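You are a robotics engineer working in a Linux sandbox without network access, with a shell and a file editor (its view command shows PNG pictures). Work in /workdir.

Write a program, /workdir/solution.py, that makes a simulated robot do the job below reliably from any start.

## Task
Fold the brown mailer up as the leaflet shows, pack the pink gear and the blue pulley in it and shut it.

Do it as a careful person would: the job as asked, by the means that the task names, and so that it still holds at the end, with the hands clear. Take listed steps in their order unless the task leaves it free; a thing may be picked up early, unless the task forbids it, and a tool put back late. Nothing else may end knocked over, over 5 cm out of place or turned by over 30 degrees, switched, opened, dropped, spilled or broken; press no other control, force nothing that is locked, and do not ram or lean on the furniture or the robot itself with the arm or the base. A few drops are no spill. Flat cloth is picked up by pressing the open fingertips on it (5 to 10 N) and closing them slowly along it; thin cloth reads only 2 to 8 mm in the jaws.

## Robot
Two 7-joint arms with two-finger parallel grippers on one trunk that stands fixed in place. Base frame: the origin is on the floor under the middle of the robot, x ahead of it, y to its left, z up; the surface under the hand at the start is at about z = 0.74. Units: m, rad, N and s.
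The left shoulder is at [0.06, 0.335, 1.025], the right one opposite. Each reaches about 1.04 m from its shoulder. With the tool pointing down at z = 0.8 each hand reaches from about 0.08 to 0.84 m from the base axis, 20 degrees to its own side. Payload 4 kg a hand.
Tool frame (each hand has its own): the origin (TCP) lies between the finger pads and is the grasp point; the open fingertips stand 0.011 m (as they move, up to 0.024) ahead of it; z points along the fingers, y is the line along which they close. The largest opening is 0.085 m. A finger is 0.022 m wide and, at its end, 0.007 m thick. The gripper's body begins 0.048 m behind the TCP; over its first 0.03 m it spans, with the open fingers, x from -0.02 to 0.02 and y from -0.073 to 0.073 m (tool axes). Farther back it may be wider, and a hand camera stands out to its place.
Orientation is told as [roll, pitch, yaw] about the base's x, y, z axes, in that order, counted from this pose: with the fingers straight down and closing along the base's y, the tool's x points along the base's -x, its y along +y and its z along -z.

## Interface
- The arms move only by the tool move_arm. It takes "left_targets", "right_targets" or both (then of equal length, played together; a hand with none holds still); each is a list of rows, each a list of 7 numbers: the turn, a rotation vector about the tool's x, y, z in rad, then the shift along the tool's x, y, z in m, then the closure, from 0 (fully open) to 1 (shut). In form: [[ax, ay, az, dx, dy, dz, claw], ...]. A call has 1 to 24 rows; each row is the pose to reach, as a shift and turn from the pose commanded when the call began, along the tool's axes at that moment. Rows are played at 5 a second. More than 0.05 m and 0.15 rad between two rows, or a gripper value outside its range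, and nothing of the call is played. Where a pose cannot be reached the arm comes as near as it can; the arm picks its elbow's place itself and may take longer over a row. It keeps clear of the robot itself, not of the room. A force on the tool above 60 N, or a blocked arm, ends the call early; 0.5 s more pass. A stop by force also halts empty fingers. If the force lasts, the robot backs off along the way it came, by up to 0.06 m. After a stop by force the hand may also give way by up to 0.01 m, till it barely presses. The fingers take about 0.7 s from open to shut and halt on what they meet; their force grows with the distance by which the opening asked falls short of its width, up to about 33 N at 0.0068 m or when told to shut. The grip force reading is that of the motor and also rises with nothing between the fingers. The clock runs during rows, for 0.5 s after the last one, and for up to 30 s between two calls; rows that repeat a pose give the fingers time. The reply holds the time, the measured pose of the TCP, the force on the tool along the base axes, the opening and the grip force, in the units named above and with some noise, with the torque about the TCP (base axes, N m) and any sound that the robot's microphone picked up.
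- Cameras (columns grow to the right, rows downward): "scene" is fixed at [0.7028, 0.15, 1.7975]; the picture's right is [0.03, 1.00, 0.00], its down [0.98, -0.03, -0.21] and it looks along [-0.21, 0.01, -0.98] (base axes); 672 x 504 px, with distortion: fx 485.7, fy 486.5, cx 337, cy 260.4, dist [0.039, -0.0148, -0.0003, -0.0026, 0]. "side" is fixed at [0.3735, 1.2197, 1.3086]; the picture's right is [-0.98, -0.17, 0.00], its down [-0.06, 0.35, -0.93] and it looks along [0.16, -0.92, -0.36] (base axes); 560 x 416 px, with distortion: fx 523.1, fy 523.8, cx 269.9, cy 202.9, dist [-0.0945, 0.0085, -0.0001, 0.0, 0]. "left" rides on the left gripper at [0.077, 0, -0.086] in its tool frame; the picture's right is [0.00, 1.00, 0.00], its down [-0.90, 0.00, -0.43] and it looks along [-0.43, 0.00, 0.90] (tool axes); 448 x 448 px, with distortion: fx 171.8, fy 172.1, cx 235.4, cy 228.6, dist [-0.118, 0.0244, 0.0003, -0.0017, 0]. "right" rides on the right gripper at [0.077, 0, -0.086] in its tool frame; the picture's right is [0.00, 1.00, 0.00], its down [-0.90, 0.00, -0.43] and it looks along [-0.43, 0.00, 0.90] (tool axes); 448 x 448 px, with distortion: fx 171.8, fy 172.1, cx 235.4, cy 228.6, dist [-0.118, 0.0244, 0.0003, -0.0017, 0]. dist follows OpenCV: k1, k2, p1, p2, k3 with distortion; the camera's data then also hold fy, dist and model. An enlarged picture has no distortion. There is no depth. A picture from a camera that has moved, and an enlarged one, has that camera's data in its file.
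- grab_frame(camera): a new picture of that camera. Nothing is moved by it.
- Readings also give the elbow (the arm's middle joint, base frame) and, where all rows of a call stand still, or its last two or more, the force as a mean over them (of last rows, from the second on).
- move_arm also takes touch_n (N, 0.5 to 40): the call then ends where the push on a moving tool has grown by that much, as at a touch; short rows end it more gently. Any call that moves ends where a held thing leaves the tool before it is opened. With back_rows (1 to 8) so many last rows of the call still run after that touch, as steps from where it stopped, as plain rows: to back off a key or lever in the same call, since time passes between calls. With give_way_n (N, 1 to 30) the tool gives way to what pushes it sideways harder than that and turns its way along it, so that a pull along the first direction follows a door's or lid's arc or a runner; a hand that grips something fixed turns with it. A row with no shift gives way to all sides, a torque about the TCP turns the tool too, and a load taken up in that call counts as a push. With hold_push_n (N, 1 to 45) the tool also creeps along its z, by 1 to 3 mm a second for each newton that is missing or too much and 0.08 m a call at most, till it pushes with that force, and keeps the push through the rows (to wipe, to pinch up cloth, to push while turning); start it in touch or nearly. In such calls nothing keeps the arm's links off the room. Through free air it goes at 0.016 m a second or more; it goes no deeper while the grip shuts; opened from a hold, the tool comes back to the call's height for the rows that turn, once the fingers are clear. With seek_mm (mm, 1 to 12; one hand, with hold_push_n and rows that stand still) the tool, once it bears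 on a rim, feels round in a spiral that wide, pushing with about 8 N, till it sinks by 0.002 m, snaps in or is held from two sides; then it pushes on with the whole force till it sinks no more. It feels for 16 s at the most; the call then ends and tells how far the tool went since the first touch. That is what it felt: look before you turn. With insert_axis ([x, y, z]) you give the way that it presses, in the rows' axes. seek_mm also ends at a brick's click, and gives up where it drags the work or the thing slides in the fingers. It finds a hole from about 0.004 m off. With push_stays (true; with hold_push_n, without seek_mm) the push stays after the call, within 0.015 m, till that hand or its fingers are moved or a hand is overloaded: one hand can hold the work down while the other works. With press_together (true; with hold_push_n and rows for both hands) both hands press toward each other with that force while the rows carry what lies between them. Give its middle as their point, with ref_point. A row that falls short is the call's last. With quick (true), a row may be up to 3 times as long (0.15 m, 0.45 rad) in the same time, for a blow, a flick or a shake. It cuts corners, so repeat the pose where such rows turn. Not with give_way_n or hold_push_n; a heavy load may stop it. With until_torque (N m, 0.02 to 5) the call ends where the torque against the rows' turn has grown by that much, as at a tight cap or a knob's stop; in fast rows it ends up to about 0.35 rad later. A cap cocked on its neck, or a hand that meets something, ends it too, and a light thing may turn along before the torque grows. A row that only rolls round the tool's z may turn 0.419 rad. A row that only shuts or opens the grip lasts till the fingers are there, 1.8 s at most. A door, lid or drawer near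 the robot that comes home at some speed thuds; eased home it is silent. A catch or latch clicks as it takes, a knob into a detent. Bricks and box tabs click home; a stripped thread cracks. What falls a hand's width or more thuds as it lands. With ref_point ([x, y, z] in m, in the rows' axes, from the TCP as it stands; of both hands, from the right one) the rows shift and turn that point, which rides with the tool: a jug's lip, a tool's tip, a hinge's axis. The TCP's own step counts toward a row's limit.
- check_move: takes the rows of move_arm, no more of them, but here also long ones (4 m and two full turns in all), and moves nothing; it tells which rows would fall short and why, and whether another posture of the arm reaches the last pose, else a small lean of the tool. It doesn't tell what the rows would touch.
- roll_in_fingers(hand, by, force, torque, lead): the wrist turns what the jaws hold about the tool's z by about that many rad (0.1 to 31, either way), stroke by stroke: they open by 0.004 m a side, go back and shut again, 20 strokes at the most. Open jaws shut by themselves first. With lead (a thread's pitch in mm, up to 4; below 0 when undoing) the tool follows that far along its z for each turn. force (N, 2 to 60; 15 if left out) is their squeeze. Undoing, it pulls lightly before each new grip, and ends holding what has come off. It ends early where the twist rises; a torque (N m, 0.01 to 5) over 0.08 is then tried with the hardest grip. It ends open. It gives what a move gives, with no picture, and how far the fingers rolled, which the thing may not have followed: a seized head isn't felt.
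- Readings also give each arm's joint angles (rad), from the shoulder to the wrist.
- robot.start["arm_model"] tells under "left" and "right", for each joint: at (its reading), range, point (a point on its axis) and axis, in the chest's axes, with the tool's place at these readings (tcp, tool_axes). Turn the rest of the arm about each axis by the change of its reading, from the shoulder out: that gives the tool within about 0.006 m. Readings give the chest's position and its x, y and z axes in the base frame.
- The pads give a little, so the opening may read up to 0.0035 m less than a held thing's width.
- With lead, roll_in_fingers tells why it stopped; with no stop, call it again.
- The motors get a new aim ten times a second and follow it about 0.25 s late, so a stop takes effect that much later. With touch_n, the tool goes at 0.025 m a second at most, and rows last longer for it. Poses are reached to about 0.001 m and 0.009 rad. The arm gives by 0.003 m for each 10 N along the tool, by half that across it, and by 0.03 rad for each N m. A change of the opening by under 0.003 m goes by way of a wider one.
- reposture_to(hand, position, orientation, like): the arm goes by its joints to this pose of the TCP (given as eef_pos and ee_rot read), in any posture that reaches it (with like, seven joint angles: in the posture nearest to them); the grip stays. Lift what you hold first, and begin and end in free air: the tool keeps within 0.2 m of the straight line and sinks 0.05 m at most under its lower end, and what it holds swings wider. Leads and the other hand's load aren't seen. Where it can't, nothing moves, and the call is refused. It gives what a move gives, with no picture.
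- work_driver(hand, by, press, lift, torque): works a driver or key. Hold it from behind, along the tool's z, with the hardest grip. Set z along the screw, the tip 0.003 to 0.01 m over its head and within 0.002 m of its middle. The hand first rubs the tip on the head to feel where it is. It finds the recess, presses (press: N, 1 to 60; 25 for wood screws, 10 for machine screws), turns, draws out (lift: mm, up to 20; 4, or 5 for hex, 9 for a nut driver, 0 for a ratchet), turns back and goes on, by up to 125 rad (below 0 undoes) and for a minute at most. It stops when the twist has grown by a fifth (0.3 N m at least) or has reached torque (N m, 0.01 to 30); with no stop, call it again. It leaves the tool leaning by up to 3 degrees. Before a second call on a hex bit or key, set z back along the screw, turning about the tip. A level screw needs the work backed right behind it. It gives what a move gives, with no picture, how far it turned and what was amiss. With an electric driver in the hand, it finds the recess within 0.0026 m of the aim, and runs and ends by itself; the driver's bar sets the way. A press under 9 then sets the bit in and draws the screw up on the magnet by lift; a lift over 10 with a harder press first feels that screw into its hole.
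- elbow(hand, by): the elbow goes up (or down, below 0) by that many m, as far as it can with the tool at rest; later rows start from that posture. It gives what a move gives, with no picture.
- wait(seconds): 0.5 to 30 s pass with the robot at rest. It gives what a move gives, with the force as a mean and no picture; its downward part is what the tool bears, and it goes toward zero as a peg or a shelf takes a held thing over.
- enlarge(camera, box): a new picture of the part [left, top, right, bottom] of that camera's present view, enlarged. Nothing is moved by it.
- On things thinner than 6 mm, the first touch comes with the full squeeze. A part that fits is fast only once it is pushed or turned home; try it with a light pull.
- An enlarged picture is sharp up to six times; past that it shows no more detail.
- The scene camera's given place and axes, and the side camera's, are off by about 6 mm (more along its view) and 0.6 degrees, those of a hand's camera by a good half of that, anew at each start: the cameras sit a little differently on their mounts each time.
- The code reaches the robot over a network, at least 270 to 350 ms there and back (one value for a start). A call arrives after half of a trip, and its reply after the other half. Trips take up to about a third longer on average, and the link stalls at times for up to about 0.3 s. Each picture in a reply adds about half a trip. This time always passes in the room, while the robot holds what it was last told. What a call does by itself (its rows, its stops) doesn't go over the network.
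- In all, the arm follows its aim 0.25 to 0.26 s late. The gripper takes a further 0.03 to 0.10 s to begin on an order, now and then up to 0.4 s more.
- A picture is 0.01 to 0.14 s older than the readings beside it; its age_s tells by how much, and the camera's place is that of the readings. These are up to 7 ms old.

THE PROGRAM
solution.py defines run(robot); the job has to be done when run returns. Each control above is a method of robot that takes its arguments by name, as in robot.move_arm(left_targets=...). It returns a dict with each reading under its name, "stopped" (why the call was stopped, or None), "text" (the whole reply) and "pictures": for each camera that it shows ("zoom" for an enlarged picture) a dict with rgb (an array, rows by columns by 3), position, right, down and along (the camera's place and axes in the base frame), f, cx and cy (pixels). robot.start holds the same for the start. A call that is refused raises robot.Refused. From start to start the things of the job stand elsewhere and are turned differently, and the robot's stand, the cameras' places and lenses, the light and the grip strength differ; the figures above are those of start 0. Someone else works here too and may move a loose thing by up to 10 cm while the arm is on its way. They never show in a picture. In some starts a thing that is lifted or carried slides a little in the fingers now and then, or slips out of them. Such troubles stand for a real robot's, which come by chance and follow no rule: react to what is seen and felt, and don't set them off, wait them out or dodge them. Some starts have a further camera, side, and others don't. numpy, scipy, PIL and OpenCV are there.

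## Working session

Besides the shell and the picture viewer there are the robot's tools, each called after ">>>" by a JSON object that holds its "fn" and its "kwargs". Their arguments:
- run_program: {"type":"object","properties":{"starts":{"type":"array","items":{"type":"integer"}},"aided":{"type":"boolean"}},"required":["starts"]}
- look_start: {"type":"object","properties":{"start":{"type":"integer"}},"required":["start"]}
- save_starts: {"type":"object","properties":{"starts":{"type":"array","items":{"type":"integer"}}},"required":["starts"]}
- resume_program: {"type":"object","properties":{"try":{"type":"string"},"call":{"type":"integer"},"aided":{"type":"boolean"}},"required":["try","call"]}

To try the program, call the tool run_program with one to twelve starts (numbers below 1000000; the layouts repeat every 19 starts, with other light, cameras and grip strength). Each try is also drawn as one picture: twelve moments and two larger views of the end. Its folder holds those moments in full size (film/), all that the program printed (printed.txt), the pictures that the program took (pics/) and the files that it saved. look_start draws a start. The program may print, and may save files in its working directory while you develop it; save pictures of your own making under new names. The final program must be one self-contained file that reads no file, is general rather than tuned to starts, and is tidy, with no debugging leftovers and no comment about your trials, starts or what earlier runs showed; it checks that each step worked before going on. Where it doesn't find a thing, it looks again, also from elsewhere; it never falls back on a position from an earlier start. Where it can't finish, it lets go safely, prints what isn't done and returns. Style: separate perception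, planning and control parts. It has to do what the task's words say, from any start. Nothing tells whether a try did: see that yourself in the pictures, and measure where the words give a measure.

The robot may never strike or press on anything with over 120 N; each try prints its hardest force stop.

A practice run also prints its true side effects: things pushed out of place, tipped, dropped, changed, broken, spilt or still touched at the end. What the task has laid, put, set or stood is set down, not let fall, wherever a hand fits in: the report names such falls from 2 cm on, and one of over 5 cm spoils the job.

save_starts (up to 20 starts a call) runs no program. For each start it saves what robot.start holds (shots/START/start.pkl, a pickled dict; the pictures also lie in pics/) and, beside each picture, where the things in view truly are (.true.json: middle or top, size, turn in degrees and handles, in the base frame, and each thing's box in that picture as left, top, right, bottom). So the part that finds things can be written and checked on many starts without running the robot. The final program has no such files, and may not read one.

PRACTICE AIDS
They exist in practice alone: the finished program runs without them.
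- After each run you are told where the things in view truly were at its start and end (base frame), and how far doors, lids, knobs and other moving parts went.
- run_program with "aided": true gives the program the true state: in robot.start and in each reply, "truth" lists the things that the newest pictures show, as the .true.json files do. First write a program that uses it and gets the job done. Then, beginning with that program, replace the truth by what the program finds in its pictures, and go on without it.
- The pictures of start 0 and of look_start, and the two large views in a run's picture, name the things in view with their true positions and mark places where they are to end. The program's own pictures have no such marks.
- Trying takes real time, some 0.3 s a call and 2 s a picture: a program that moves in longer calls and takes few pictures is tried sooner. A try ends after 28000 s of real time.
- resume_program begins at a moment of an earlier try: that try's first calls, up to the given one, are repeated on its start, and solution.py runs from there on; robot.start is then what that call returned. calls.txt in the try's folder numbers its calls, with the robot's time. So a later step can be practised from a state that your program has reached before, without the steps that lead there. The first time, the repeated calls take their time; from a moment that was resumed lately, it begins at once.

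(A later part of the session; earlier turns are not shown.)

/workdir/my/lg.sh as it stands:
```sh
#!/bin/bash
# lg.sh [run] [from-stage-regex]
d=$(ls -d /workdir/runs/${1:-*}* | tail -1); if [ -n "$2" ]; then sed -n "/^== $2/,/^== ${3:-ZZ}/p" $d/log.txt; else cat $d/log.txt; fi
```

```bash
cd /workdir; my/lg.sh | cut -c1-170 | grep -v "pinch:46\|release:60" | sed -n '6,8p;24,$p'
```

```text
97 stand_fro:323>pinch:48 r[45 -65 29]w36.0
98 stand_fro:323>pinch:51 r[44 -65 29]w2.7
100 raise_bac:342>stand_fro:325 r[44 -25 23]F[3 -1 22]w5.2 m[3 0 0] tilt3 bw=3 fw=148 lfe=-21 rfe=-21
123 FIT raise_bac:368>locate:90 ag0.97 err[0.1 -1.0 -0.1] rfront ear=-17 |
== 4 fold the first side call 123 t=193 first=-1 pose [436 -34 740 -90] mat[504 -36 740]
124 fold_side:392 lF[0 0 4] r[199 -25 150]
125 fold_side:393>carry_mai:66 l[-62 91 37]F[-1 -1 4]w2.9 m[2 36 0]
126 fold_side:394 lF[0 -1 5] r[200 -25 150] m[0 -3 0]
129 FIT which:108>locate:90 ag0.99 err[0.1 -1.5 -0.1]  |
130 fold_side:397>fold_ear:413 lF[-1 0 6] r[107 -85 33]
131 fold_side:397>fold_ear:414 lF[0 -1 4] r[83 -10 26] rfe=100
132 fold_side:397>fold_ear:415 lF[0 0 5] r[65 -22 25] fw=82 rfe=135
134 fold_side:397>fold_ear:418 lF[0 0 5] r[162 -11 71] rfe=77
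135 fold_side:398>fold_ear:413 lF[1 0 4] r[118 79 27]
136 fold_side:398>fold_ear:414 r[84 12 26] rbe=100
137 fold_side:398>fold_ear:415 lF[-1 0 5] r[62 26 26] rbe=147
139 fold_side:398>fold_ear:418 lF[0 0 5] r[162 11 72] rbe=84
140 fold_side:399 lF[-1 0 5] r[200 -25 150]
143 FIT which:108>locate:90 ag0.96 err[-0.5 -1.1 -0.2] front=82 rback ear=81 |
144 fold_side:402>raise_sid:429 l[-71 53 46]F[0 0 3]w2.7 r[245 0 87]w44.0j7=2.96 tilt9 low=3 lwt=6
145 raise_sid:430>pinch:47 r[245 0 87]w43.4j7=2.96 tilt9
146 raise_sid:430>pinch:48 r[159 0 55]w43.4 m[-2 -2 0] tilt9
147 raise_sid:430>pinch:51 r[160 0 55]w3.1 m[-2 -2 0] tilt9 riw=4 rwt=4
148 fold_side:402>raise_sid:431 l[-64 53 37]F[1 0 6]w2.7 r[158 1 33]w3.1 lwt=1 row=22
149 fold_side:402>raise_sid:433 lF[-1 0 4] r[87 0 79]F[0 2 -1]w3.2 rbe=90 rfe=90 riw=-0 row=90 rwt=1
151 fold_side:402>raise_sid:437 lF[0 1 6] r[135 0 63]w3.1 low=1 rbe=84 rfe=78 row=53
152 raise_sid:438>release:59 lF[0 0 5] r[136 0 62]w30.0 row=48
153 raise_sid:438>release:61 lF[-1 1 7] r[184 1 126]w30.0 fw=79
156 FIT raise_sid:439>locate:90 ag0.98 err[-0.1 -0.5 0] front=79 router=48 |
157 fold_side:404>bend_top:444 lF[0 1 6] r[173 -10 56]j7=2.96
158 fold_side:404>bend_top:445 lF[1 1 5] r[94 -14 97] rbe=89 rfe=89 riw=2 row=87
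159 fold_side:404>bend_top:446 lF[0 1 5] r[43 -11 71]F[1 -1 3] riw=36 row=90 rwt=57
161 fold_side:404>bend_top:449 lF[-1 1 5] r[191 -12 87] rfe=91 riw=15 row=51 rwt=33
162 fold_side:404>bend_top:451 lF[1 0 5] r[198 -13 82]w72.3
165 FIT bend_top:452>locate:90 ag0.95 err[0.9 -0.9 -0.3] front=78 lfront ear=-14 rfront ear=78 router=45 rtop=48 rinner=7 |
166 fold_side:406>roll_in:457 lF[0 0 6] r[152 -10 52]w72.3 rbe=84 rfe=77
167 fold_side:406>roll_in:458 lF[1 1 6] r[87 -10 61]w72.3 rbe=88 rfe=88 row=83 rwt=38
168 fold_side:406>roll_in:459 lF[1 1 7] r[70 -8 40]w44.6 rfe=93 riw=46 row=90 rwt=73
169 fold_side:406>roll_in:460 lF[-1 1 5] r[85 -6 27]w11.7 rfe=90 riw=106 rwt=70
170 fold_side:406>roll_in:461 r[86 -4 22]F[4 -2 11]w9.0 riw=112 rwt=68
171 fold_side:406>roll_in:462 lF[-1 0 4] r[85 -5 20]w20.4 riw=106 rwt=64
172 fold_side:406>roll_in:463 lF[0 0 5] r[200 -25 150] m[2 -2 0] riw=61 rwt=41
175 FIT which:108>locate:90 ag0.97 err[0.1 -0.9 0] front=80 lfront ear=-15 |
!! SETBACK the side wall has not caught
176 let_go:74>release:59 l[-65 53 34]w31.9 m[1 -3 1] bw=71
177 let_go:74>release:61 l[-119 55 60]w31.9 m[1 -3 1] row=51
178 withdraw:546>let_go:76 r[229 -23 202] m[1 -3 1]
179 let_go:77>stand_by:83 l[-349 -74 250]w60.4 r[312 -74 250]w59.3 m[3 0 -1]
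== FAILED fold the first side
```

```bash
cd /workdir && grep -H "fw=1[3-6][0-9]" runs/0[2-4]*/log.txt | grep -v "runs/04[7-9]" | cut -c1-190 | head -12; cat my/e14.py my/e17.py my/e18.py | cut -c1-230; my/lg.sh 055 | sed -n 8,12p | cut -c1-150; grep -H "fw=" runs/03[2-9]*/log.txt runs/04[0-4]*/log.txt | sed -E 's/runs.([0-9]+)_start2.log.txt:([^ ]*) .*(bw=[0-9]+)? ?(fw=[0-9]+).*/\1 \2 \4/' | awk '{k=$1" "$3; if(k!=l) printf "%s; ", $0; l=k}' | cut -c1-1500
```

```text
runs/021_start2/log.txt:to142 t146 n20 r[22 -30 33] F[2 -23 9] m[0 0 1] -0 0 | fw=134
runs/021_start2/log.txt:3s t151 n20 r[22 -30 33] F[2 -23 9] m[-0 1 1] -0 0 | fw=134
runs/036_start2/log.txt:a135   n14 l[-45 -29 24] F[-1 0 1] w3 m[-1 0 2] 0 0 | fw=134
runs/036_start2/log.txt:a143   n15 l[-44 -25 23] F[0 -1 8] w3 m[0 2 2] 0 1 | fw=140 lfe=-5 rfe=-5
runs/036_start2/log.txt:a150   n16 l[-44 -23 21] F[0 -2 12] w3 j[0.5 1.4 0.0 0.8 -0.4 2.0 -1.9] m[0 2 3] 0 2 | fw=146 lfe=-16 rfe=-16
runs/036_start2/log.txt:held   n17 l[-44 -23 18] F[0 1 6] w3 m[0 2 2] 0 0 | fw=148 lfe=-28 rfe=-28
def CL(X=-45, w=0, v=31): return aim((X, -51.5 - v, 1.5), -EY, -EX, w)
def BK(w=0, g=25): return aim((64, 51.5 + 33, 1.5), azim(g), EY, w)
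def clamp(b, a):
    b.go(L, front(a) * CL(w=36, v=90)); b.go(L, front(a) * CL(w=36), step=10); b.go(L, front(a) * CL(), step=10)
def run(robot):
    b = Bot(robot); b.locate(); resync(b, [L]); b.lift(L)
    b.both(upright(b, L, (-120, -60, 200), 270), upright(b, R, (260, 60, 200), -150)); b.see('g0'); b.st('start', (L, R), True)
    a = b.ang('front wall'); clamp(b, a); b.st('clamp', L)
    goal = b.M.inv() * shift(450, 0, 740) * turn(EZ, -90)
    b.go(L, goal * front(a + 4) * CL(), step=10, spin=3); b.see(); b.st('moved', L)
    G = b.at(L); G = front(a + 4).inv() * G
    roll = lambda r: turn(EY, -r, (-130, 0, 2))
    b.go(L, *[roll(r) * front(a + 4 - r / 2) * G for r in (6, 12, 18)], spin=3); b.st('rolled', L)
    log(fm(b.M.inv()(vec(*b.truth['brown mailer back wall']['centre']) * 1000)), fm(roll(18)((0, 82, 1.5))))
    b.go(R, (roll(18) * BK(40)).backed(110).moved(EZ * 40), (roll(18) * BK(40)).backed(85)); b.st('pre', R, True)
    b.go(R, (roll(18) * BK(40)).backed(2), step=10); b.st('in', R); b.zoom(R, (70, 80, 60), 90, 'g1')
    b.go(R, roll(18) * BK(), step=10); b.see(); b.M = shift(450, 0, 740) * turn(EZ, -90); b.yaw = -90; b.st('pinch', (L, R))
    for rs in ((15, 12), (9, 6), (3, 0)):
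        b.both([roll(r) * front(a + 4 - r / 2) * G for r in rs], [roll(r) * back((18 - r) * 3.5) * BK() for r in rs], spin=4); b.st(f'r{rs[-1]}', (L, R))
    b.go(R, back(75) * BK(), back(85) * BK(), spin=4); b.st('a85', (L, R), True)
    b.grip(L, 30); b.go(L, b.at(L).backed(60), step=15); b.go(L, b.at(L).moved(vec(-190, 0, 60)))
    for al, F in ((100, 2), (115, 4), (125, 10), (133, 18), (140, 24)):
        b.go(R, b.give(R, back(al) * BK(), (0, -F * .2, F)), spin=4, step=5); b.st(f'a{al}', R, al == 140)
    b.wait(4); b.st('held', R); b.zoom('scene', (0, 0, 30), 200, 'g2')
    b.go(R, *[back(al) * BK() for al in (120, 100, 80)], spin=5); b.st('back', R)
    b.grip(R, 30); b.go(R, b.at(R).backed(90), step=15); b.see('g3'); b.st('free', R)
def run(robot):
    b = Bot(robot); b.locate(); resync(b, [L]); b.lift(L)
    b.both(upright(b, L, (-120, -60, 200), 270), upright(b, R, (260, 60, 200), 0)); b.see('g0')
    a = b.ang('front wall'); clamp(b, a); b.st('clamp', L)
    for al in (100, 115, 125, 135, 143, 150):
        b.go(L, front(al - 4) * CL(), front(al) * CL(), spin=4); b.st(f'a{al}', L, al == 150); log(fm(b.M.R.T @ vec(*b.last['left_torque']), 2))
    b.wait(4); b.st('held', L)
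    b.go(L, *[front(al) * CL() for al in (135, 120, 105, 88)]); b.grip(L, 36); b.st('open', L); b.go(L, b.at(L).backed(60)); b.st('free', L)
    for i in range(3): b.wait(8); b.st('wait', L)
def run(robot):
    b = Bot(robot); b.see(); a = b.ang('front wall')
    b.go(R, *upright(b, R, (260, 60, 200), -150)); b.see(); clamp(b, a)
    S = shift(450, 0, 740) * turn(EZ, -90)
    b.go(L, b.M.inv() * S * front(a) * CL(), step=10, spin=3); b.M = S; b.yaw = -90; b.st('moved', L)
    back_wall(b, a, CL())
    b.both([aim((-100, -70, 150), EZ, -EX, 36)], [aim((260, -20, 160), outward(1, 50), -EY)]); b.see(P=(100, 0, 30), half=150); b.st('look')
    a = b.ang('front wall'); clamp(b, a); b.st('clamp', L)
    ear(b, 1, -1, a, (125, 145)); ear(b, 1, 1, b.ang('back wall'), (125, 150))
    raise_side(b, 1, front(a) * CL())
    roll_in(b, 1)
    b.grip(L, 30); b.go(L, b.at(L).backed(70), step=15); b.see('g4', P=(60, 0, 30), half=150); b.st('end')
100 raise_bac:342>stand_fro:325 r[44 -25 23]F[3 -1 22]w5.2 m[3 0 0] tilt3 bw=3 fw=148 lfe=-21 rfe=-21
102 raise_bac:342>stand_fro:328 r[44 -53 33]F[0 0 5]w2.6 m[3 0 0] bw=0 fw=88 lfe=-16 rfe=-16
103 raise_bac:344 r[101 32 33]F[-1 0 3]w2.6 m[35 23 59]
104 raise_bac:346 l[-200 -25 149] rF[1 -1 5] m[4 0 0]
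107 FIT raise_bac:347>locate:90 ag1.00 err[0.2 -1.9 0.1] front=87 |
032 start fw=79; 032 moved fw=83; 032 rolled fw=74; 032 r12 fw=79; 032 r6 fw=81; 032 r0 fw=83; 032 a85 fw=84; 032 a100 fw=79; 033 clamp fw=79; 033  fw=78; 033 ear120 fw=79; 033 ear130 fw=78; 033  fw=78; 033 pre fw=79; 033 l0 fw=78; 033 w0 fw=79; 033 open fw=78; 033 away fw=80; 034 clamp fw=79; 034  fw=79; 034 near fw=79; 034 ear145 fw=78; 034 held fw=79; 034  fw=79; 034 pre fw=79; 035 start fw=79; 036 clamp fw=79; 036 a100 fw=100; 036 a115 fw=115; 036 a125 fw=125; 036 a135 fw=134; 036 a143 fw=140; 036 a150 fw=146; 036 held fw=148; 036 open fw=88; 037 moved fw=88; 037 rolled fw=82; 037 pinch fw=83; 037 r0 fw=88; 037 a110 fw=87; 037  fw=87; 037 near fw=87; 037 ear125 fw=86; 037 ear150 fw=87; 037  fw=87; 037 pre fw=85; 037 pinch fw=87; 038 holdb fw=87; 038 l0 fw=85; 039 holdb fw=87; 039 l0 fw=86; 040 w34 fw=85; 041 x90 fw=84; 041 l0 fw=85; 042 hold fw=85; 042  fw=85; 042 near fw=85; 042  fw=85; 042 pre fw=85; 043 x150 fw=85; 044 near fw=85; 044 free fw=86; 
```

```bash
cd /workdir/my; wc -l src/*.py; cat src/a_geometry.py
```

```text
  151 src/a_geometry.py
  334 src/b_perception.py
  231 src/c_planning.py
  140 src/d_control.py
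  557 src/e_job.py
    9 src/overlay.py
   87 src/z_dev.py
 1509 total
"""Fold a roll-end mailer from its blank, pack a gear and a pulley in it and shut it.

Lengths are in mm, angles in degrees and forces in N. The mailer's frame has its origin under the
middle of the floor, X to the right, Y toward the lid and Z up. A side is -1 (left) or +1 (right).

The parts are: geometry, perception, planning (hand poses), control (the arms) and the job itself.
"""
import re

import cv2
import numpy as np
from scipy.optimize import least_squares
from scipy.spatial.transform import Rotation

# ======================================================================================
# Geometry
# ======================================================================================

EX, EY, EZ = np.eye(3)
LEFT, RIGHT = -1, 1
SIDES = (LEFT, RIGHT)
NAME = {LEFT: 'left', RIGHT: 'right'}


def vec(*values):
    return np.array(values, float)


def unit(v):
    return np.asarray(v, float) / np.linalg.norm(v)


def cos(a):
    return np.cos(np.radians(a))


def sin(a):
    return np.sin(np.radians(a))


def wrap(a):
    return (a + 180) % 360 - 180


class Frame:
    """A rigid motion. As a hand's pose, t is the point between the fingertips and w the opening."""

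    def __init__(self, R=np.eye(3), t=(0, 0, 0), w=None):
        self.R, self.t, self.w = np.array(R, float), np.array(t, float), w

    def __mul__(self, other):
        return Frame(self.R @ other.R, self.R @ other.t + self.t, other.w)

    def __call__(self, points):
        return np.asarray(points, float) @ self.R.T + self.t

    def inv(self):
        return Frame(self.R.T, -self.R.T @ self.t)

    def moved(self, step):
        return Frame(self.R, self.t + step, self.w)

    def backed(self, distance):
        return self.moved(-self.R[:, 2] * distance)

    def opened(self, w):
        return Frame(self.R, self.t, w)

    @property
    def yaw(self):
        return np.degrees(np.arctan2(self.R[1, 0], self.R[0, 0]))


def turn(axis, angle, about=(0, 0, 0)):
    R = Rotation.from_rotvec(unit(axis) * np.radians(angle)).as_matrix()
    return Frame(R, np.asarray(about, float) - R @ np.asarray(about, float))


def lying(x, y, z, yaw):
    return turn(EZ, yaw).moved(vec(x, y, z))


def blend(a, b, share):
    spin = Rotation.from_matrix(b.R @ a.R.T).as_rotvec()
    R = Rotation.from_rotvec(spin * share).as_matrix() @ a.R
    return Frame(R, a.t + (b.t - a.t) * share, a.w + (b.w - a.w) * share)


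def angle_between(a, b):
    return np.degrees(Rotation.from_matrix(b.R @ a.R.T).magnitude())


CARD = 3.0
FLOOR_Y, WALL_Y, LID_Y = 51.5, 112.5, 212.1              # creases across the blank
EAR_X, WING_X = 85.0, 77.3                               # creases of the flaps
OUTER_X, TOP_X, INNER_X = 88.2, 149.4, 156.1             # creases of a rolled side
WALL = WALL_Y - FLOOR_Y
BLANK_MIDDLE, BLANK_RADIUS = vec(0, 40, 0), 235          # the circle around the flat blank
MAT_SIZE = vec(410, 640)
PART_HEIGHT, PART_WIDTH = 17.0, 48.0


def make_panels():
    """name -> (parent, crease axis, point on the crease, outline on the flat blank)"""
    def whole(half):
        return half + [(-x, y) for x, y in reversed(half)]

    def across(parent, y, half):
        return parent, EX * np.sign(y), (0, y, CARD / 2), whole(half)

    def along(parent, x, outline):
        return parent, -EY * np.sign(x), (x, 0, CARD / 2), [(np.sign(x) * u, v) for u, v in outline]

    panels = {
        'floor': (None, None, None, whole([(88.2, -51.5), (88.2, 51.5)])),
        'front': across('floor', -FLOOR_Y, [(85, -51.5), (85, -112.6), (10.8, -112.6), (5.5, -103.3)]),
        'back': across('floor', FLOOR_Y, [(85, 51.5), (85, 112.8)]),
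        'lid': across('back', WALL_Y, [(77.7, 112.5), (77.7, 213)]),
        'tuck': across('lid', LID_Y, [(72.5, 212.1), (72.5, 247), (70, 257), (62, 265), (52, 267.7)]),
    }
    ear = [(85, 54.5), (128.3, 55.3), (132.2, 59), (132.2, 94.6), (107.8, 108.9), (85, 110.3)]
    wing = [(77.3, 115.5), (85, 116.5), (95, 120), (112, 135), (129, 158), (129, 188), (77.3, 205.7)]
    for s in SIDES:
        panels['front ear', s] = along('front', s * EAR_X, [(x, -y) for x, y in ear])
        panels['back ear', s] = along('back', s * EAR_X, ear)
        panels['wing', s] = along('lid', s * WING_X, wing)
        panels['outer', s] = along('floor', s * OUTER_X, [(88.2, -53), (150, -53), (150, 53), (88.2, 53)])
        panels['top', s] = along(('outer', s), s * TOP_X,
                                 [(149.4, -48.5), (156.1, -48.2), (156.1, 48.2), (149.4, 48.5)])
        panels['inner', s] = along(('top', s), s * INNER_X,
                                   [(156.1, -48.2), (215.5, -45.7), (215.5, 45.7), (156.1, 48.2)])
    return panels


PANELS = make_panels()


def crease(name, angle):
    """The motion of a panel that is folded by this angle while its parent lies flat."""
    return turn(PANELS[name][1], angle, PANELS[name][2])


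def panel_frames(folds):
    """Where each panel is in the mailer's frame; creases that `folds` doesn't name are flat."""
    frames = {'floor': Frame()}
    for name, (parent, *_) in PANELS.items():
        if parent is not None:
            frames[name] = frames[parent] * crease(name, folds[name]) if folds.get(name) else frames[parent]
    return frames
```

```bash
cd /workdir/my; cat src/c_planning.py
```

```text
# ======================================================================================
# Planning: hand poses, in the mailer's frame unless a function says otherwise
# ======================================================================================

TIP = vec(11, 7.5)                                       # half the width and thickness of the shut fingertips
OFF_LID = turn(EX, 6, (0, -8, 40))                       # keeps the wrist clear of the upright lid
FAR_SPOTS = (((-182, 0), (182, 0)), ((0, -82), (0, 238)), ((-106, -78), (102, 172)), ((106, -78), (-102, 172)))
PART_SPAN, PART_HOLD = 74, 38                            # openings to go round a part and to hold it
SQUARE = -90                                             # the mailer's yaw with its front toward the robot


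def pointing(tip, back, camera, w=0, at=(0, 0, 0)):
    """The hand with its point `at` on `tip`, its wrist toward `back` and its camera toward `camera`."""
    z = -unit(back)
    x = unit(camera - z * (z @ camera))
    R = np.column_stack([x, np.cross(z, x), z])
    return Frame(R, np.asarray(tip, float) - R @ np.asarray(at, float), w)


def touching(point, normal, back, camera):
    """The shut fingers with their foremost corner on a surface that has this normal."""
    facing = np.clip(pointing(point, back, camera).R.T @ normal / .2, -1, 1)
    return pointing(point, back, camera, 0, at=(*(-TIP * facing[:2]), 0))


def pushing(panel, x, y, gap, back, camera):
    """The shut fingers `gap` off the outer face of a panel, at the point (x, y) of the flat blank."""
    return touching(panel((x, y, -gap)), -panel.R[:, 2], back, camera)


def straddling(a, b, back, camera):
    """The open fingers with their tips on the points a and b."""
    axis = np.cross(camera, b - a)
    return pointing((a + b) / 2, axis * np.sign(axis @ back), camera, np.linalg.norm(b - a))


def outward(s, lean):
    return vec(s * sin(lean), 0, cos(lean))


def rolled(s, angle, edge):
    """The mailer with side s raised, tipped about a line `edge` to the other side of its middle."""
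    return turn(EY, -s * angle, (-s * edge, 0, 1.5))


def hand_yaw(s, angle):
    """In the base frame: the camera's side of a hand that is turned inward from the robot by this angle."""
    return vec(-cos(angle), s * sin(angle), 0)


def standing_by(s, mat):
    """In the base frame: beside the mat, where the arm hides nothing on it."""
    return pointing((400, mat[1] / 2 - s * 330, mat[2] + 250), EZ, hand_yaw(s, 10), 60)


def surveying(s):
    return pointing((s * 200, -25, 150), outward(s, 30), -EY)


def pressing(s, point, lean, twist=15):
    """In the base frame: the shut fingers on a level surface, leaning to their own side."""
    return touching(point, EZ, vec(0, -s * sin(lean), cos(lean)), hand_yaw(s, twist))


def next_stroke(blank, goal):
    """In the base frame: the spots of the blank that the hands press, and the poses they drag it through.

    The blank is first slid into place. Then it is turned by two spots that lie far apart.
    """
    angle, slide = wrap(goal.yaw - blank.yaw), goal(BLANK_MIDDLE) - blank(BLANK_MIDDLE)
    if np.linalg.norm(slide) > 30:
        spots = {s: BLANK_MIDDLE - blank.R.T @ EY * s * 80 + CARD * EZ for s in SIDES}
        return spots, [blank.moved(slide * 1.2)]
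    strokes = []
    for a, b in FAR_SPOTS:
        for left, right in ((vec(*a, CARD), vec(*b, CARD)), (vec(*b, CARD), vec(*a, CARD))):
            x, y, _ = blank.R @ (left - right)
            slant = np.degrees(np.arctan2(-x, y))
            if abs(slant) < 46:
                stroke = np.clip(slant + angle * 1.25, -46, 46) - slant
                strokes.append((abs(stroke) - abs(slant) / 100, stroke, {LEFT: left, RIGHT: right}))
    _, stroke, spots = max(strokes, key=lambda entry: entry[0])
    return spots, [turned(blank.moved(slide * k), stroke * k) for k in np.linspace(0, 1, 2 + int(abs(stroke) / 8))[1:]]


def prying_pose(blank, mat):
    """In the base frame: which hand is to raise the front wall, and how the blank has to lie for it."""
    s = RIGHT if abs(wrap(blank.yaw)) <= 90 else LEFT
    yaw = SQUARE + s * np.clip(s * wrap(blank.yaw - SQUARE - 90 * s) + 90, 65, 100)
    middle = vec(min(mat[0] - 30, mat[0] / 2 + 285), mat[1], mat[2])
    return s, lying(*(middle - turn(EZ, yaw)(BLANK_MIDDLE)), yaw)


def turned(pose, angle):
    """In the base frame: the blank turned about its middle."""
    return pose * turn(EZ, angle, BLANK_MIDDLE)


def working_pose(mat):
    """In the base frame: where the mailer stands once its back wall is up."""
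    return lying(max(475, mat[0] - 125), mat[1], mat[2], SQUARE)


def parking_place(s, mat):
    """In the base frame: the mat's far corner."""
    return vec(min(mat[0] + 155, 790), mat[1] - s * 255, mat[2])


def in_the_way(part, blank, goal, mat):
    """In the base frame: whether the turning blank or the hands beside it could touch a part."""
    middles = np.linspace(blank(BLANK_MIDDLE), goal(BLANK_MIDDLE), 9)
    swept = np.linalg.norm((middles - part)[:, :2], axis=1).min() < BLANK_RADIUS + PART_WIDTH / 2 + 8
    beside = abs(part[1] - mat[1]) < 285 and part[0] < max(working_pose(mat).t[0] + 100, middles[-1, 0] + 130)
    return swept or beside


def prying(s, y, z, lean=0, depth=0):
    """The fingers' flat side against the front wall's edge, which meets it `depth` behind the tip."""
    return pointing((s * 27, y, z), vec(0, -sin(lean), cos(lean)), EY, at=(TIP[0], 0, -depth))


def front_edge(angle, press):
    return -FLOOR_Y - WALL * cos(angle) + press, WALL * sin(angle)


def on_front(s, angle, gap=0):
    return pushing(crease('front', angle), s * 27, -FLOOR_Y - 42, gap, vec(0, -sin(32), cos(32)), EY)


def front_grip(s, angle, w=0):
    return crease('front', angle) * pointing((s * 45, -FLOOR_Y - 31, CARD / 2), -EY, -s * EX, w)


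def back_grip(s, angle, w=0):
    return crease('back', angle) * pointing((s * 64, FLOOR_Y + 33, CARD / 2), vec(s * cos(25), sin(25), 0), EY, w)


def side_grip(s, w=0, z=30):
    return OFF_LID * pointing((s * 85, -8, z), EZ, -EY, w)


def on_ear(s, wall, wall_angle, angle, gap=0):
    panel = crease(wall, wall_angle) * crease((wall + ' ear', s), angle)
    return pushing(panel, s * (EAR_X + 32), 80 if wall == 'back' else -80, gap, outward(s, 50), -EY)


def side_frame(s, outer, bend):
    """The inner wall of a side that is raised by `outer` and bent over its top by `bend`."""
    return crease(('outer', s), outer) * crease(('top', s), min(bend, 90)) * crease(('inner', s), max(bend - 90, 0))


def inner_grip(s, outer, bend=0, w=0):
    return side_frame(s, outer, bend) * pointing((s * 165, 0, CARD / 2), s * EX, -EY, w)


def on_inner(s, outer, bend, gap=0, lean=50):
    return OFF_LID * pushing(side_frame(s, outer, bend), s * (INNER_X + 34), -8, gap, outward(s, lean), -EY)


def beside_wall(s, x, z, lean, w):
    """The open hand over a side, with the tip of its outer finger at (x, z)."""
    return OFF_LID * pointing((s * x, -8, z), outward(s, lean), -EY, w, at=(0, -s * w / 2, 0))


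def over_ridge(s, slope, reach):
    """One finger holds the outer wall upright; the other bears on the inner wall, which points at `slope`."""
    outer = vec(s * (OUTER_X + 2.5), -8, 32)
    inner = vec(s * (85.7 + reach * cos(slope) + 2 * sin(slope)), -8, 66.3 + reach * sin(slope) - 2 * cos(slope))
    return OFF_LID * straddling(outer, inner, outward(s, 40), -EY)


def part_grip(place, camera, w):
    """In the base frame: the fingers around a part that stands at this place."""
    return pointing(place + 4 * EZ, EZ * cos(10) + camera * sin(10), camera, w)


def packed_grip(s, w):
    """The fingers around a part in the mailer; they lean inward to clear the side wall."""
    place = vec(s * 30, 14 if s == LEFT else -9, CARD)
    return turn(EY, -s * 11, place - s * EX * PART_WIDTH / 2) * part_grip(place + .5 * EZ, -EY, w)


def clearance(hand, points):
    spheres = robot_spheres(hand, hand((0, 0, -400)), LEFT)[:-9]
    return (np.linalg.norm(points[:, None] - spheres[:, :3], axis=2) - spheres[:, 3]).min()


def best_camera_side(s, place, mailer_points, mat):
    """In the base frame: how to turn the hand to clear the mailer and what stands around the mat."""
    x, y = MAT_SIZE / 2 + 15
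    fence = np.concatenate([np.linspace(mat + a, mat + b, 60) for z in (25, 50) for a, b in (
        ((-x, -y, z), (x, -y, z)), ((x, -y, z), (x, y, z)), ((x, y, z), (-x, y, z)))])
    obstacles = np.vstack([fence, mailer_points[mailer_points[:, 2] > mat[2] + 2 * CARD]])
    sides = [hand_yaw(s, angle) for angle in (0, 35, 60, 90, 120, 145, 180, 215, 250)]
    room = [min(clearance(part_grip(place, side, PART_SPAN), obstacles), 5) for side in sides]
    return sides[int(np.argmax(room))]


def lid_frame(angle=0):
    return crease('back', 89) * crease('lid', angle)


def lid_grip(s, w=0):
    return lid_frame() * pointing((s * 62, 178, CARD / 2), vec(s * cos(25), sin(25), 0), EY, w)


def on_wing(s, angle, gap=0):
    swing = np.interp(angle, (0, 90, 170), (-10, 0, 25))
    back = vec(s * cos(20) * cos(swing), sin(20), cos(20) * sin(swing))
    return lid_frame() * pushing(crease(('wing', s), angle), s * (WING_X + 32), 175, gap, back, EY)


def over_wing(s, angle, reach, gap=1):
    """One finger behind the lid and one on the wing, which is folded by this angle."""
    hand = straddling(vec(s * (WING_X - reach), 186, -gap),
                      crease(('wing', s), angle)((s * (WING_X + reach), 186, -gap)), s * EX, EY)
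    return lid_frame() * turn(np.cross(EY, hand.R[:, 2]), 12, hand.t) * hand


def wing_grip(s, lid=0, w=0):
    return lid_frame(lid) * pointing((s * 59, 186, CARD), vec(s * cos(12), sin(12), 0), EY, w)


def on_tuck(s, lid, angle, gap=0):
    return pushing(lid_frame(lid) * crease('tuck', angle), -s * 14, LID_Y + 30, gap, outward(s, 48), -EY)


def on_lid(s, lid, gap=0):
    return pushing(lid_frame(lid), 0, 192, gap, outward(s, 30), -EY)
```

```bash
cd /workdir/my; cat src/d_control.py; cat src/z_dev.py; cat build.py
```

```text
# ======================================================================================
# Control: the two arms, in the base frame
# ======================================================================================

FINGERS_DOWN = np.diag([-1.0, 1.0, -1.0])
MAX_OPENING = 85.0


class Setback(Exception):
    """A step did not work out."""


def tip_ahead(w):
    """How far the fingertips stand ahead of the TCP at this opening."""
    return np.sqrt(57.5 ** 2 - (max(w, 0) / 2 - 5.7) ** 2) - 33.5


def tcp(hand):
    return hand.backed(tip_ahead(hand.w)).t / 1000


def tilt_to(back):
    axis = np.cross(EZ, back)
    return turn(axis, np.degrees(np.arccos(np.clip(back[2], -1, 1)))).R if axis @ axis > 1e-12 else np.eye(3)


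def wrist_blend(s, a, b, share):
    """A pose between a and b that turns the wrist the way round that its joint allows."""
    def twist(hand):
        camera = tilt_to(-hand.R[:, 2]).T @ hand.R[:, 0]
        return (np.degrees(np.arctan2(s * camera[1], -camera[0])) + 45) % 360 - 45

    back = unit(-a.R[:, 2] * (1 - share) - b.R[:, 2] * share)
    R = tilt_to(back) @ turn(EZ, -s * (twist(a) * (1 - share) + twist(b) * share)).R @ FINGERS_DOWN
    return Frame(R, a.t + (b.t - a.t) * share, a.w + (b.w - a.w) * share)


def twist_between(s, a, b):
    poses = [wrist_blend(s, a, b, share) for share in np.linspace(0, 1, 7)]
    return 6 * max(angle_between(p, q) for p, q in zip(poses, poses[1:]))


class Arms:
    """Plays ways of hand poses. `aim` holds the pose that each hand was last told."""

    def __init__(self, robot):
        self.robot, self.reading = robot, robot.start
        self.clicks = 0
        self.aim = {s: Frame(w=min(self.opening(s), MAX_OPENING)) for s in SIDES}
        self.settle(*SIDES)

    def value(self, s, name):
        return np.asarray(self.reading[f'{NAME[s]}_{name}'], float)

    def opening(self, s):
        return float(self.value(s, 'opening')) * 1000

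    def force(self, s):
        return self.value(s, 'force')

    def elbow(self, s):
        return self.value(s, 'elbow') * 1000

    def measured(self, s):
        R = Rotation.from_euler('xyz', self.value(s, 'ee_rot')).as_matrix() @ FINGERS_DOWN
        w = self.opening(s)
        return Frame(R, self.value(s, 'eef_pos') * 1000 + R[:, 2] * tip_ahead(w), w)

    def settle(self, *sides):
        """Take the measured poses as the commanded ones, as is true of a hand that touches nothing."""
        for s in sides:
            hand, w = self.measured(s), self.aim[s].w
            self.aim[s] = hand.backed(tip_ahead(hand.w) - tip_ahead(w)).opened(w)

    def leaning_on(self, s, hand, force):
        """The pose to command so that the springy arm bears this force with its hand at `hand`."""
        reach = unit((hand.t - (60, -335 * s, 0)) * (1, 1, 0))
        give = np.diag([.72, .72, .52]) + .17 * (np.outer(reach, EZ) + np.outer(EZ, reach))
        return hand.moved(-give @ force)

    def bear(self, hands, force):
        """Press the hands, which are to touch a surface at these poses, on it with this force."""
        self.move({s: [hand.moved(unit(force) * 6), self.leaning_on(s, hand, force)] for s, hand in hands.items()}, 5)
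        for _ in range(6):
            lack = {s: force - self.force(s) for s in hands}
            if all(np.linalg.norm(f) < 2 + .1 * np.linalg.norm(force) for f in lack.values()):
                return
            self.move({s: [self.leaning_on(s, self.aim[s], .8 * f)] for s, f in lack.items()}, 4)
        raise Setback('the fingers found nothing to press on')

    def take(self, reply):
        self.reading = reply
        self.clicks += 'click' in reply['text']

    def wait(self, seconds):
        self.take(self.robot.wait(seconds=seconds))

    def move(self, ways, step=40, spin=7.5):
        """Play the hands' ways together, waypoint by waypoint, by at most `step` and `spin` a row."""
        rows = {s: [] for s in ways}
        for i in range(max(map(len, ways.values()))):
            legs = {s: (rows[s][-1] if rows[s] else self.aim[s], way[min(i, len(way) - 1)]) for s, way in ways.items()}
            count = int(np.ceil(max(max(1, np.linalg.norm(b.t - a.t) / step, twist_between(s, a, b) / spin,
                                        abs(b.w - a.w) / 25) for s, (a, b) in legs.items()) - 1e-6))
            for s, (a, b) in legs.items():
                rows[s] += [wrist_blend(s, a, b, (j + 1) / count) for j in range(count)]
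        done, total = 0, len(next(iter(rows.values())))
        while done < total:
            done += self.play({s: row[done:done + 24] for s, row in rows.items()})

    def play(self, rows):
        """One call of the robot. Gives the number of rows that are done with."""
        targets = {}
        for s, poses in rows.items():
            start, axes = tcp(self.aim[s]), self.aim[s].R.T
            targets[f'{NAME[s]}_targets'] = [
                [*Rotation.from_matrix(axes @ hand.R).as_rotvec().tolist(),
                 *(axes @ (tcp(hand) - start)).tolist(), float(np.clip(1 - hand.w / MAX_OPENING, 0, 1))]
                for hand in poses]
        try:
            self.take(self.robot.move_arm(**targets))
        except self.robot.Refused as refusal:
            raise Setback(f'a move was refused: {refusal}') from None
        stop, count = self.reading['stopped'], len(next(iter(rows.values())))
        if stop:
            row = re.search(r'row (\d+)', stop)
            count = min(count, int(row.group(1))) if row else count
        for s, poses in rows.items():
            self.aim[s] = poses[count - 1]
        short = [s for s in rows if np.linalg.norm(self.measured(s).t - self.aim[s].t) > 30
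                 or angle_between(self.measured(s), self.aim[s]) > 9]
        if stop or short:
            self.settle(*rows)
        if stop and 'left the tool' in stop:
            return max(count - 1, 1)
        if stop or short:
            raise Setback(stop or f'the {NAME[short[0]]} hand fell short of its pose')
        return count




# ---------------- development shim ----------------
import sys, pickle, base64, time, traceback
np.set_printoptions(precision=1, suppress=True, linewidth=200)
class Dev:
    n = 0; truth = {}; shown = {}; pic = 0; job = None; t = 0
def log(*a):
    with open('log.txt', 'a') as f: print(*a, file=f)
def fm(v, d=0): return '[' + ' '.join(f'{x:.{d}f}' if abs(x) >= .5 / 10 ** d else '0' for x in v) + ']'
def short(n): return ''.join(w[0] for w in n.split()[2:])
def true_pose():
    m = Dev.truth.get('brown mailer')
    return m and lying(m['centre'][0] * 1000, m['centre'][1] * 1000, 740, m['yaw'])
class Spy:
    def __init__(s, robot): s.r = robot; s.start = robot.start; s.Refused = robot.Refused; s.see(robot.start)
    def see(s, rep):
        Dev.truth.update({t['name']: t for t in rep.get('truth') or []}); Dev.t = rep.get('time_s', Dev.t)
    def __getattr__(s, name):
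        def call(**kw):
            try: rep = getattr(s.r, name)(**kw)
            finally: Dev.n += 1
            s.see(rep); return rep
        return call
def where():
    fs = [f for f in traceback.extract_stack() if f.name in Job.__dict__ and f.name not in ('go', 'go_both', 'attempt', 'look')]
    return '>'.join(f'{f.name[:9]}:{f.lineno - JOB0}' for f in fs[-2:])
def changes():
    out = ''
    for n, t in sorted(Dev.truth.items()):
        if 'now' in t and n.startswith('brown') and abs(t['now'] - Dev.shown.get(n, 0)) > 1.9:
            out += f" {short(n)}={t['now']:.0f}"; Dev.shown[n] = t['now']
    return out
_move = Arms.move
def move(self, ways, *a, **k):
    try: _move(self, ways, *a, **k)
    finally:
        P = Dev.job.pose or Frame(); T = true_pose(); o = ''
        for s in SIDES:
            F = P.R.T @ self.force(s)
            if s in ways or np.linalg.norm(F) > 4:
                o += f" {NAME[s][0]}{fm((P.inv() * self.measured(s)).t) if s in ways else ''}" + (f'F{fm(F)}' if np.linalg.norm(F) > 2 else '') + (f'w{self.opening(s):.1f}' if s in ways and self.opening(s) > .6 else '')
                j = self.value(s, 'joint angles')
                if s in ways and abs(j[6]) > 2.95: o += f'j7={j[6]:.2f}'
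                if s in ways and (j[5] < .12 or abs(j[4]) > 1.5): o += f'j56={j[4]:.1f},{j[5]:.2f}'
        if T and Dev.job.pose:
            e = P.inv() * T
            if np.linalg.norm(e.t) > 2.5 or abs(e.yaw) > 1.5: o += f' m{fm([*e.t[:2], e.yaw])}'
            if Dev.truth['brown mailer']['tilt'] > 1: o += f" tilt{Dev.truth['brown mailer']['tilt']}"
        log(f'{Dev.n} {where()}{o}{changes()}')
Arms.move = move
_take = Arms.take
def take(self, rep):
    _take(self, rep)
    extra = [l for l in rep['text'].split('\n') if l.strip() and not l.startswith(('time_s', 'left_', 'right_', 'chest', 'left joints', 'right joints', 'stops so'))]
    if extra: log('  note:', ' / '.join(extra)[:160])
Arms.take = take
_fit = fit_mailer
def fit_mailer(views, pose, folds, **k):
    t0 = time.process_time(); r = _fit(views, pose, folds, **k); loose = [n for n in folds if abs(r[1][n] - folds[n]) > .7]; T = true_pose(); e = r[0].inv() * T if T else pose.inv() * r[0]
    log(f"{Dev.n} FIT {where()} ag{r[2]:.2f} {'err' if T else 'shift'}{fm([*e.t[:2], e.yaw], 1)} " + ' '.join(f'{n if isinstance(n, str) else NAME[n[1]][0] + n[0]}={r[1].get(n, 0):.0f}' for n in loose) + ' |' + changes())
    if SAVE:
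        Dev.pic += 1
        pickle.dump(dict(views=[(v.camera, {k: (cv2.imencode('.png', x)[1] if k == 'rgb' else x) for k, x in v.picture.items()}, v.spheres, v.error, v.mat) for v in views], pose=(pose.R, pose.t), folds=folds, loose=loose, k=k, truth=dict(Dev.truth), where=where()), open(f'fit{Dev.n:03d}.pkl', 'wb'))
    return r
_vinit = View.__init__
def vinit(self, camera, picture, spheres, error, mat): _vinit(self, camera, picture, spheres, error, mat); self.spheres = spheres
View.__init__ = vinit
def state(job):
    F = lambda f: f and (f.R.tolist(), f.t.tolist(), f.w)
    return dict(n=Dev.n, pose=F(job.pose), folds=job.folds, places={k: v.tolist() for k, v in job.places.items()}, first=job.prier, grips=job.grips, aim={s: F(job.arms.aim[s]) for s in SIDES},
                mat=job.eyes.mat.tolist(), errors={k: v.tolist() for k, v in job.eyes.errors.items()}, clicks=job.arms.clicks, shown=Dev.shown, truth=Dev.truth)
def run(robot):
    job = Dev.job = Job(Spy(robot)); first = 0
    if STATE:
        first, S = pickle.loads(base64.b64decode(STATE)); Dev.n = S['n']; job.pose = S['pose'] and Frame(*S['pose']); job.folds = S['folds']; job.prier = S['first']; job.grips = S['grips']
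        job.places = {k: np.array(v) for k, v in S['places'].items()}; job.arms.aim = {s: Frame(*f) for s, f in S['aim'].items()}; job.eyes.mat = np.array(S['mat'])
        job.eyes.errors = {k: np.array(v) for k, v in S['errors'].items()}; job.arms.clicks = S['clicks']; Dev.truth = {**S['truth'], **Dev.truth}; Dev.shown = S['shown']
    _print = print
    for i, (what, step) in list(enumerate(job.steps()))[first:LAST]:
        pickle.dump((i, state(job)), open(f'state{i}.pkl', 'wb')); log(f'== {i} {what} call {Dev.n} t={Dev.t:.0f} first={job.prier} pose {fm([*job.pose.t, job.pose.yaw]) if job.pose else None} mat{fm(job.eyes.mat)}')
        def logged():
            try: step()
            except Setback as e: log('!! SETBACK', e); raise
        if not job.attempt(what, logged, TRIES): print('FAILED', what); log('== FAILED', what); return
    if LAST > 20: job.withdraw()
    pickle.dump((i + 1, state(job)), open(f'state{i + 1}.pkl', 'wb')); log(f'== end call {Dev.n} t={Dev.t:.0f}'); print('finished')
#!/usr/bin/env python3
"""build.py [final] | [run=NNN stage=K] [last=K] [tries=N] [save=0/1] [extra=file]"""
import sys,glob,base64,pickle
o=dict(a.split('=') if '=' in a else (a,1) for a in sys.argv[1:])
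parts=[open('/workdir/my/src/'+n).read().strip('\n') for n in('a_geometry.py','b_perception.py','c_planning.py','d_control.py','e_job.py')]
src='\n\n\n'.join(parts)+'\n'
if 'final' not in o:
    job0=('\n\n\n'.join(parts[:4])+'\n\n\n').count('\n'); st=None
    if 'run' in o:
        d=glob.glob(f"/workdir/runs/{o['run']}_*")[0]; raw=open(f"{d}/state{o['stage']}.pkl",'rb').read(); st=base64.b64encode(raw).decode()
        print('resume',d.split('/')[-1],'call',pickle.loads(raw)[1]['n'])
    src+=f"\nJOB0={job0}; STATE={st!r}; LAST={o.get('last',99)}; TRIES={o.get('tries',1)}; SAVE={o.get('save',1)}\n"+open('/workdir/my/src/z_dev.py').read()
    if 'extra' in o: src+=open(o['extra']).read()
open('/workdir/solution.py','w').write(src); compile(src,'s','exec')
```

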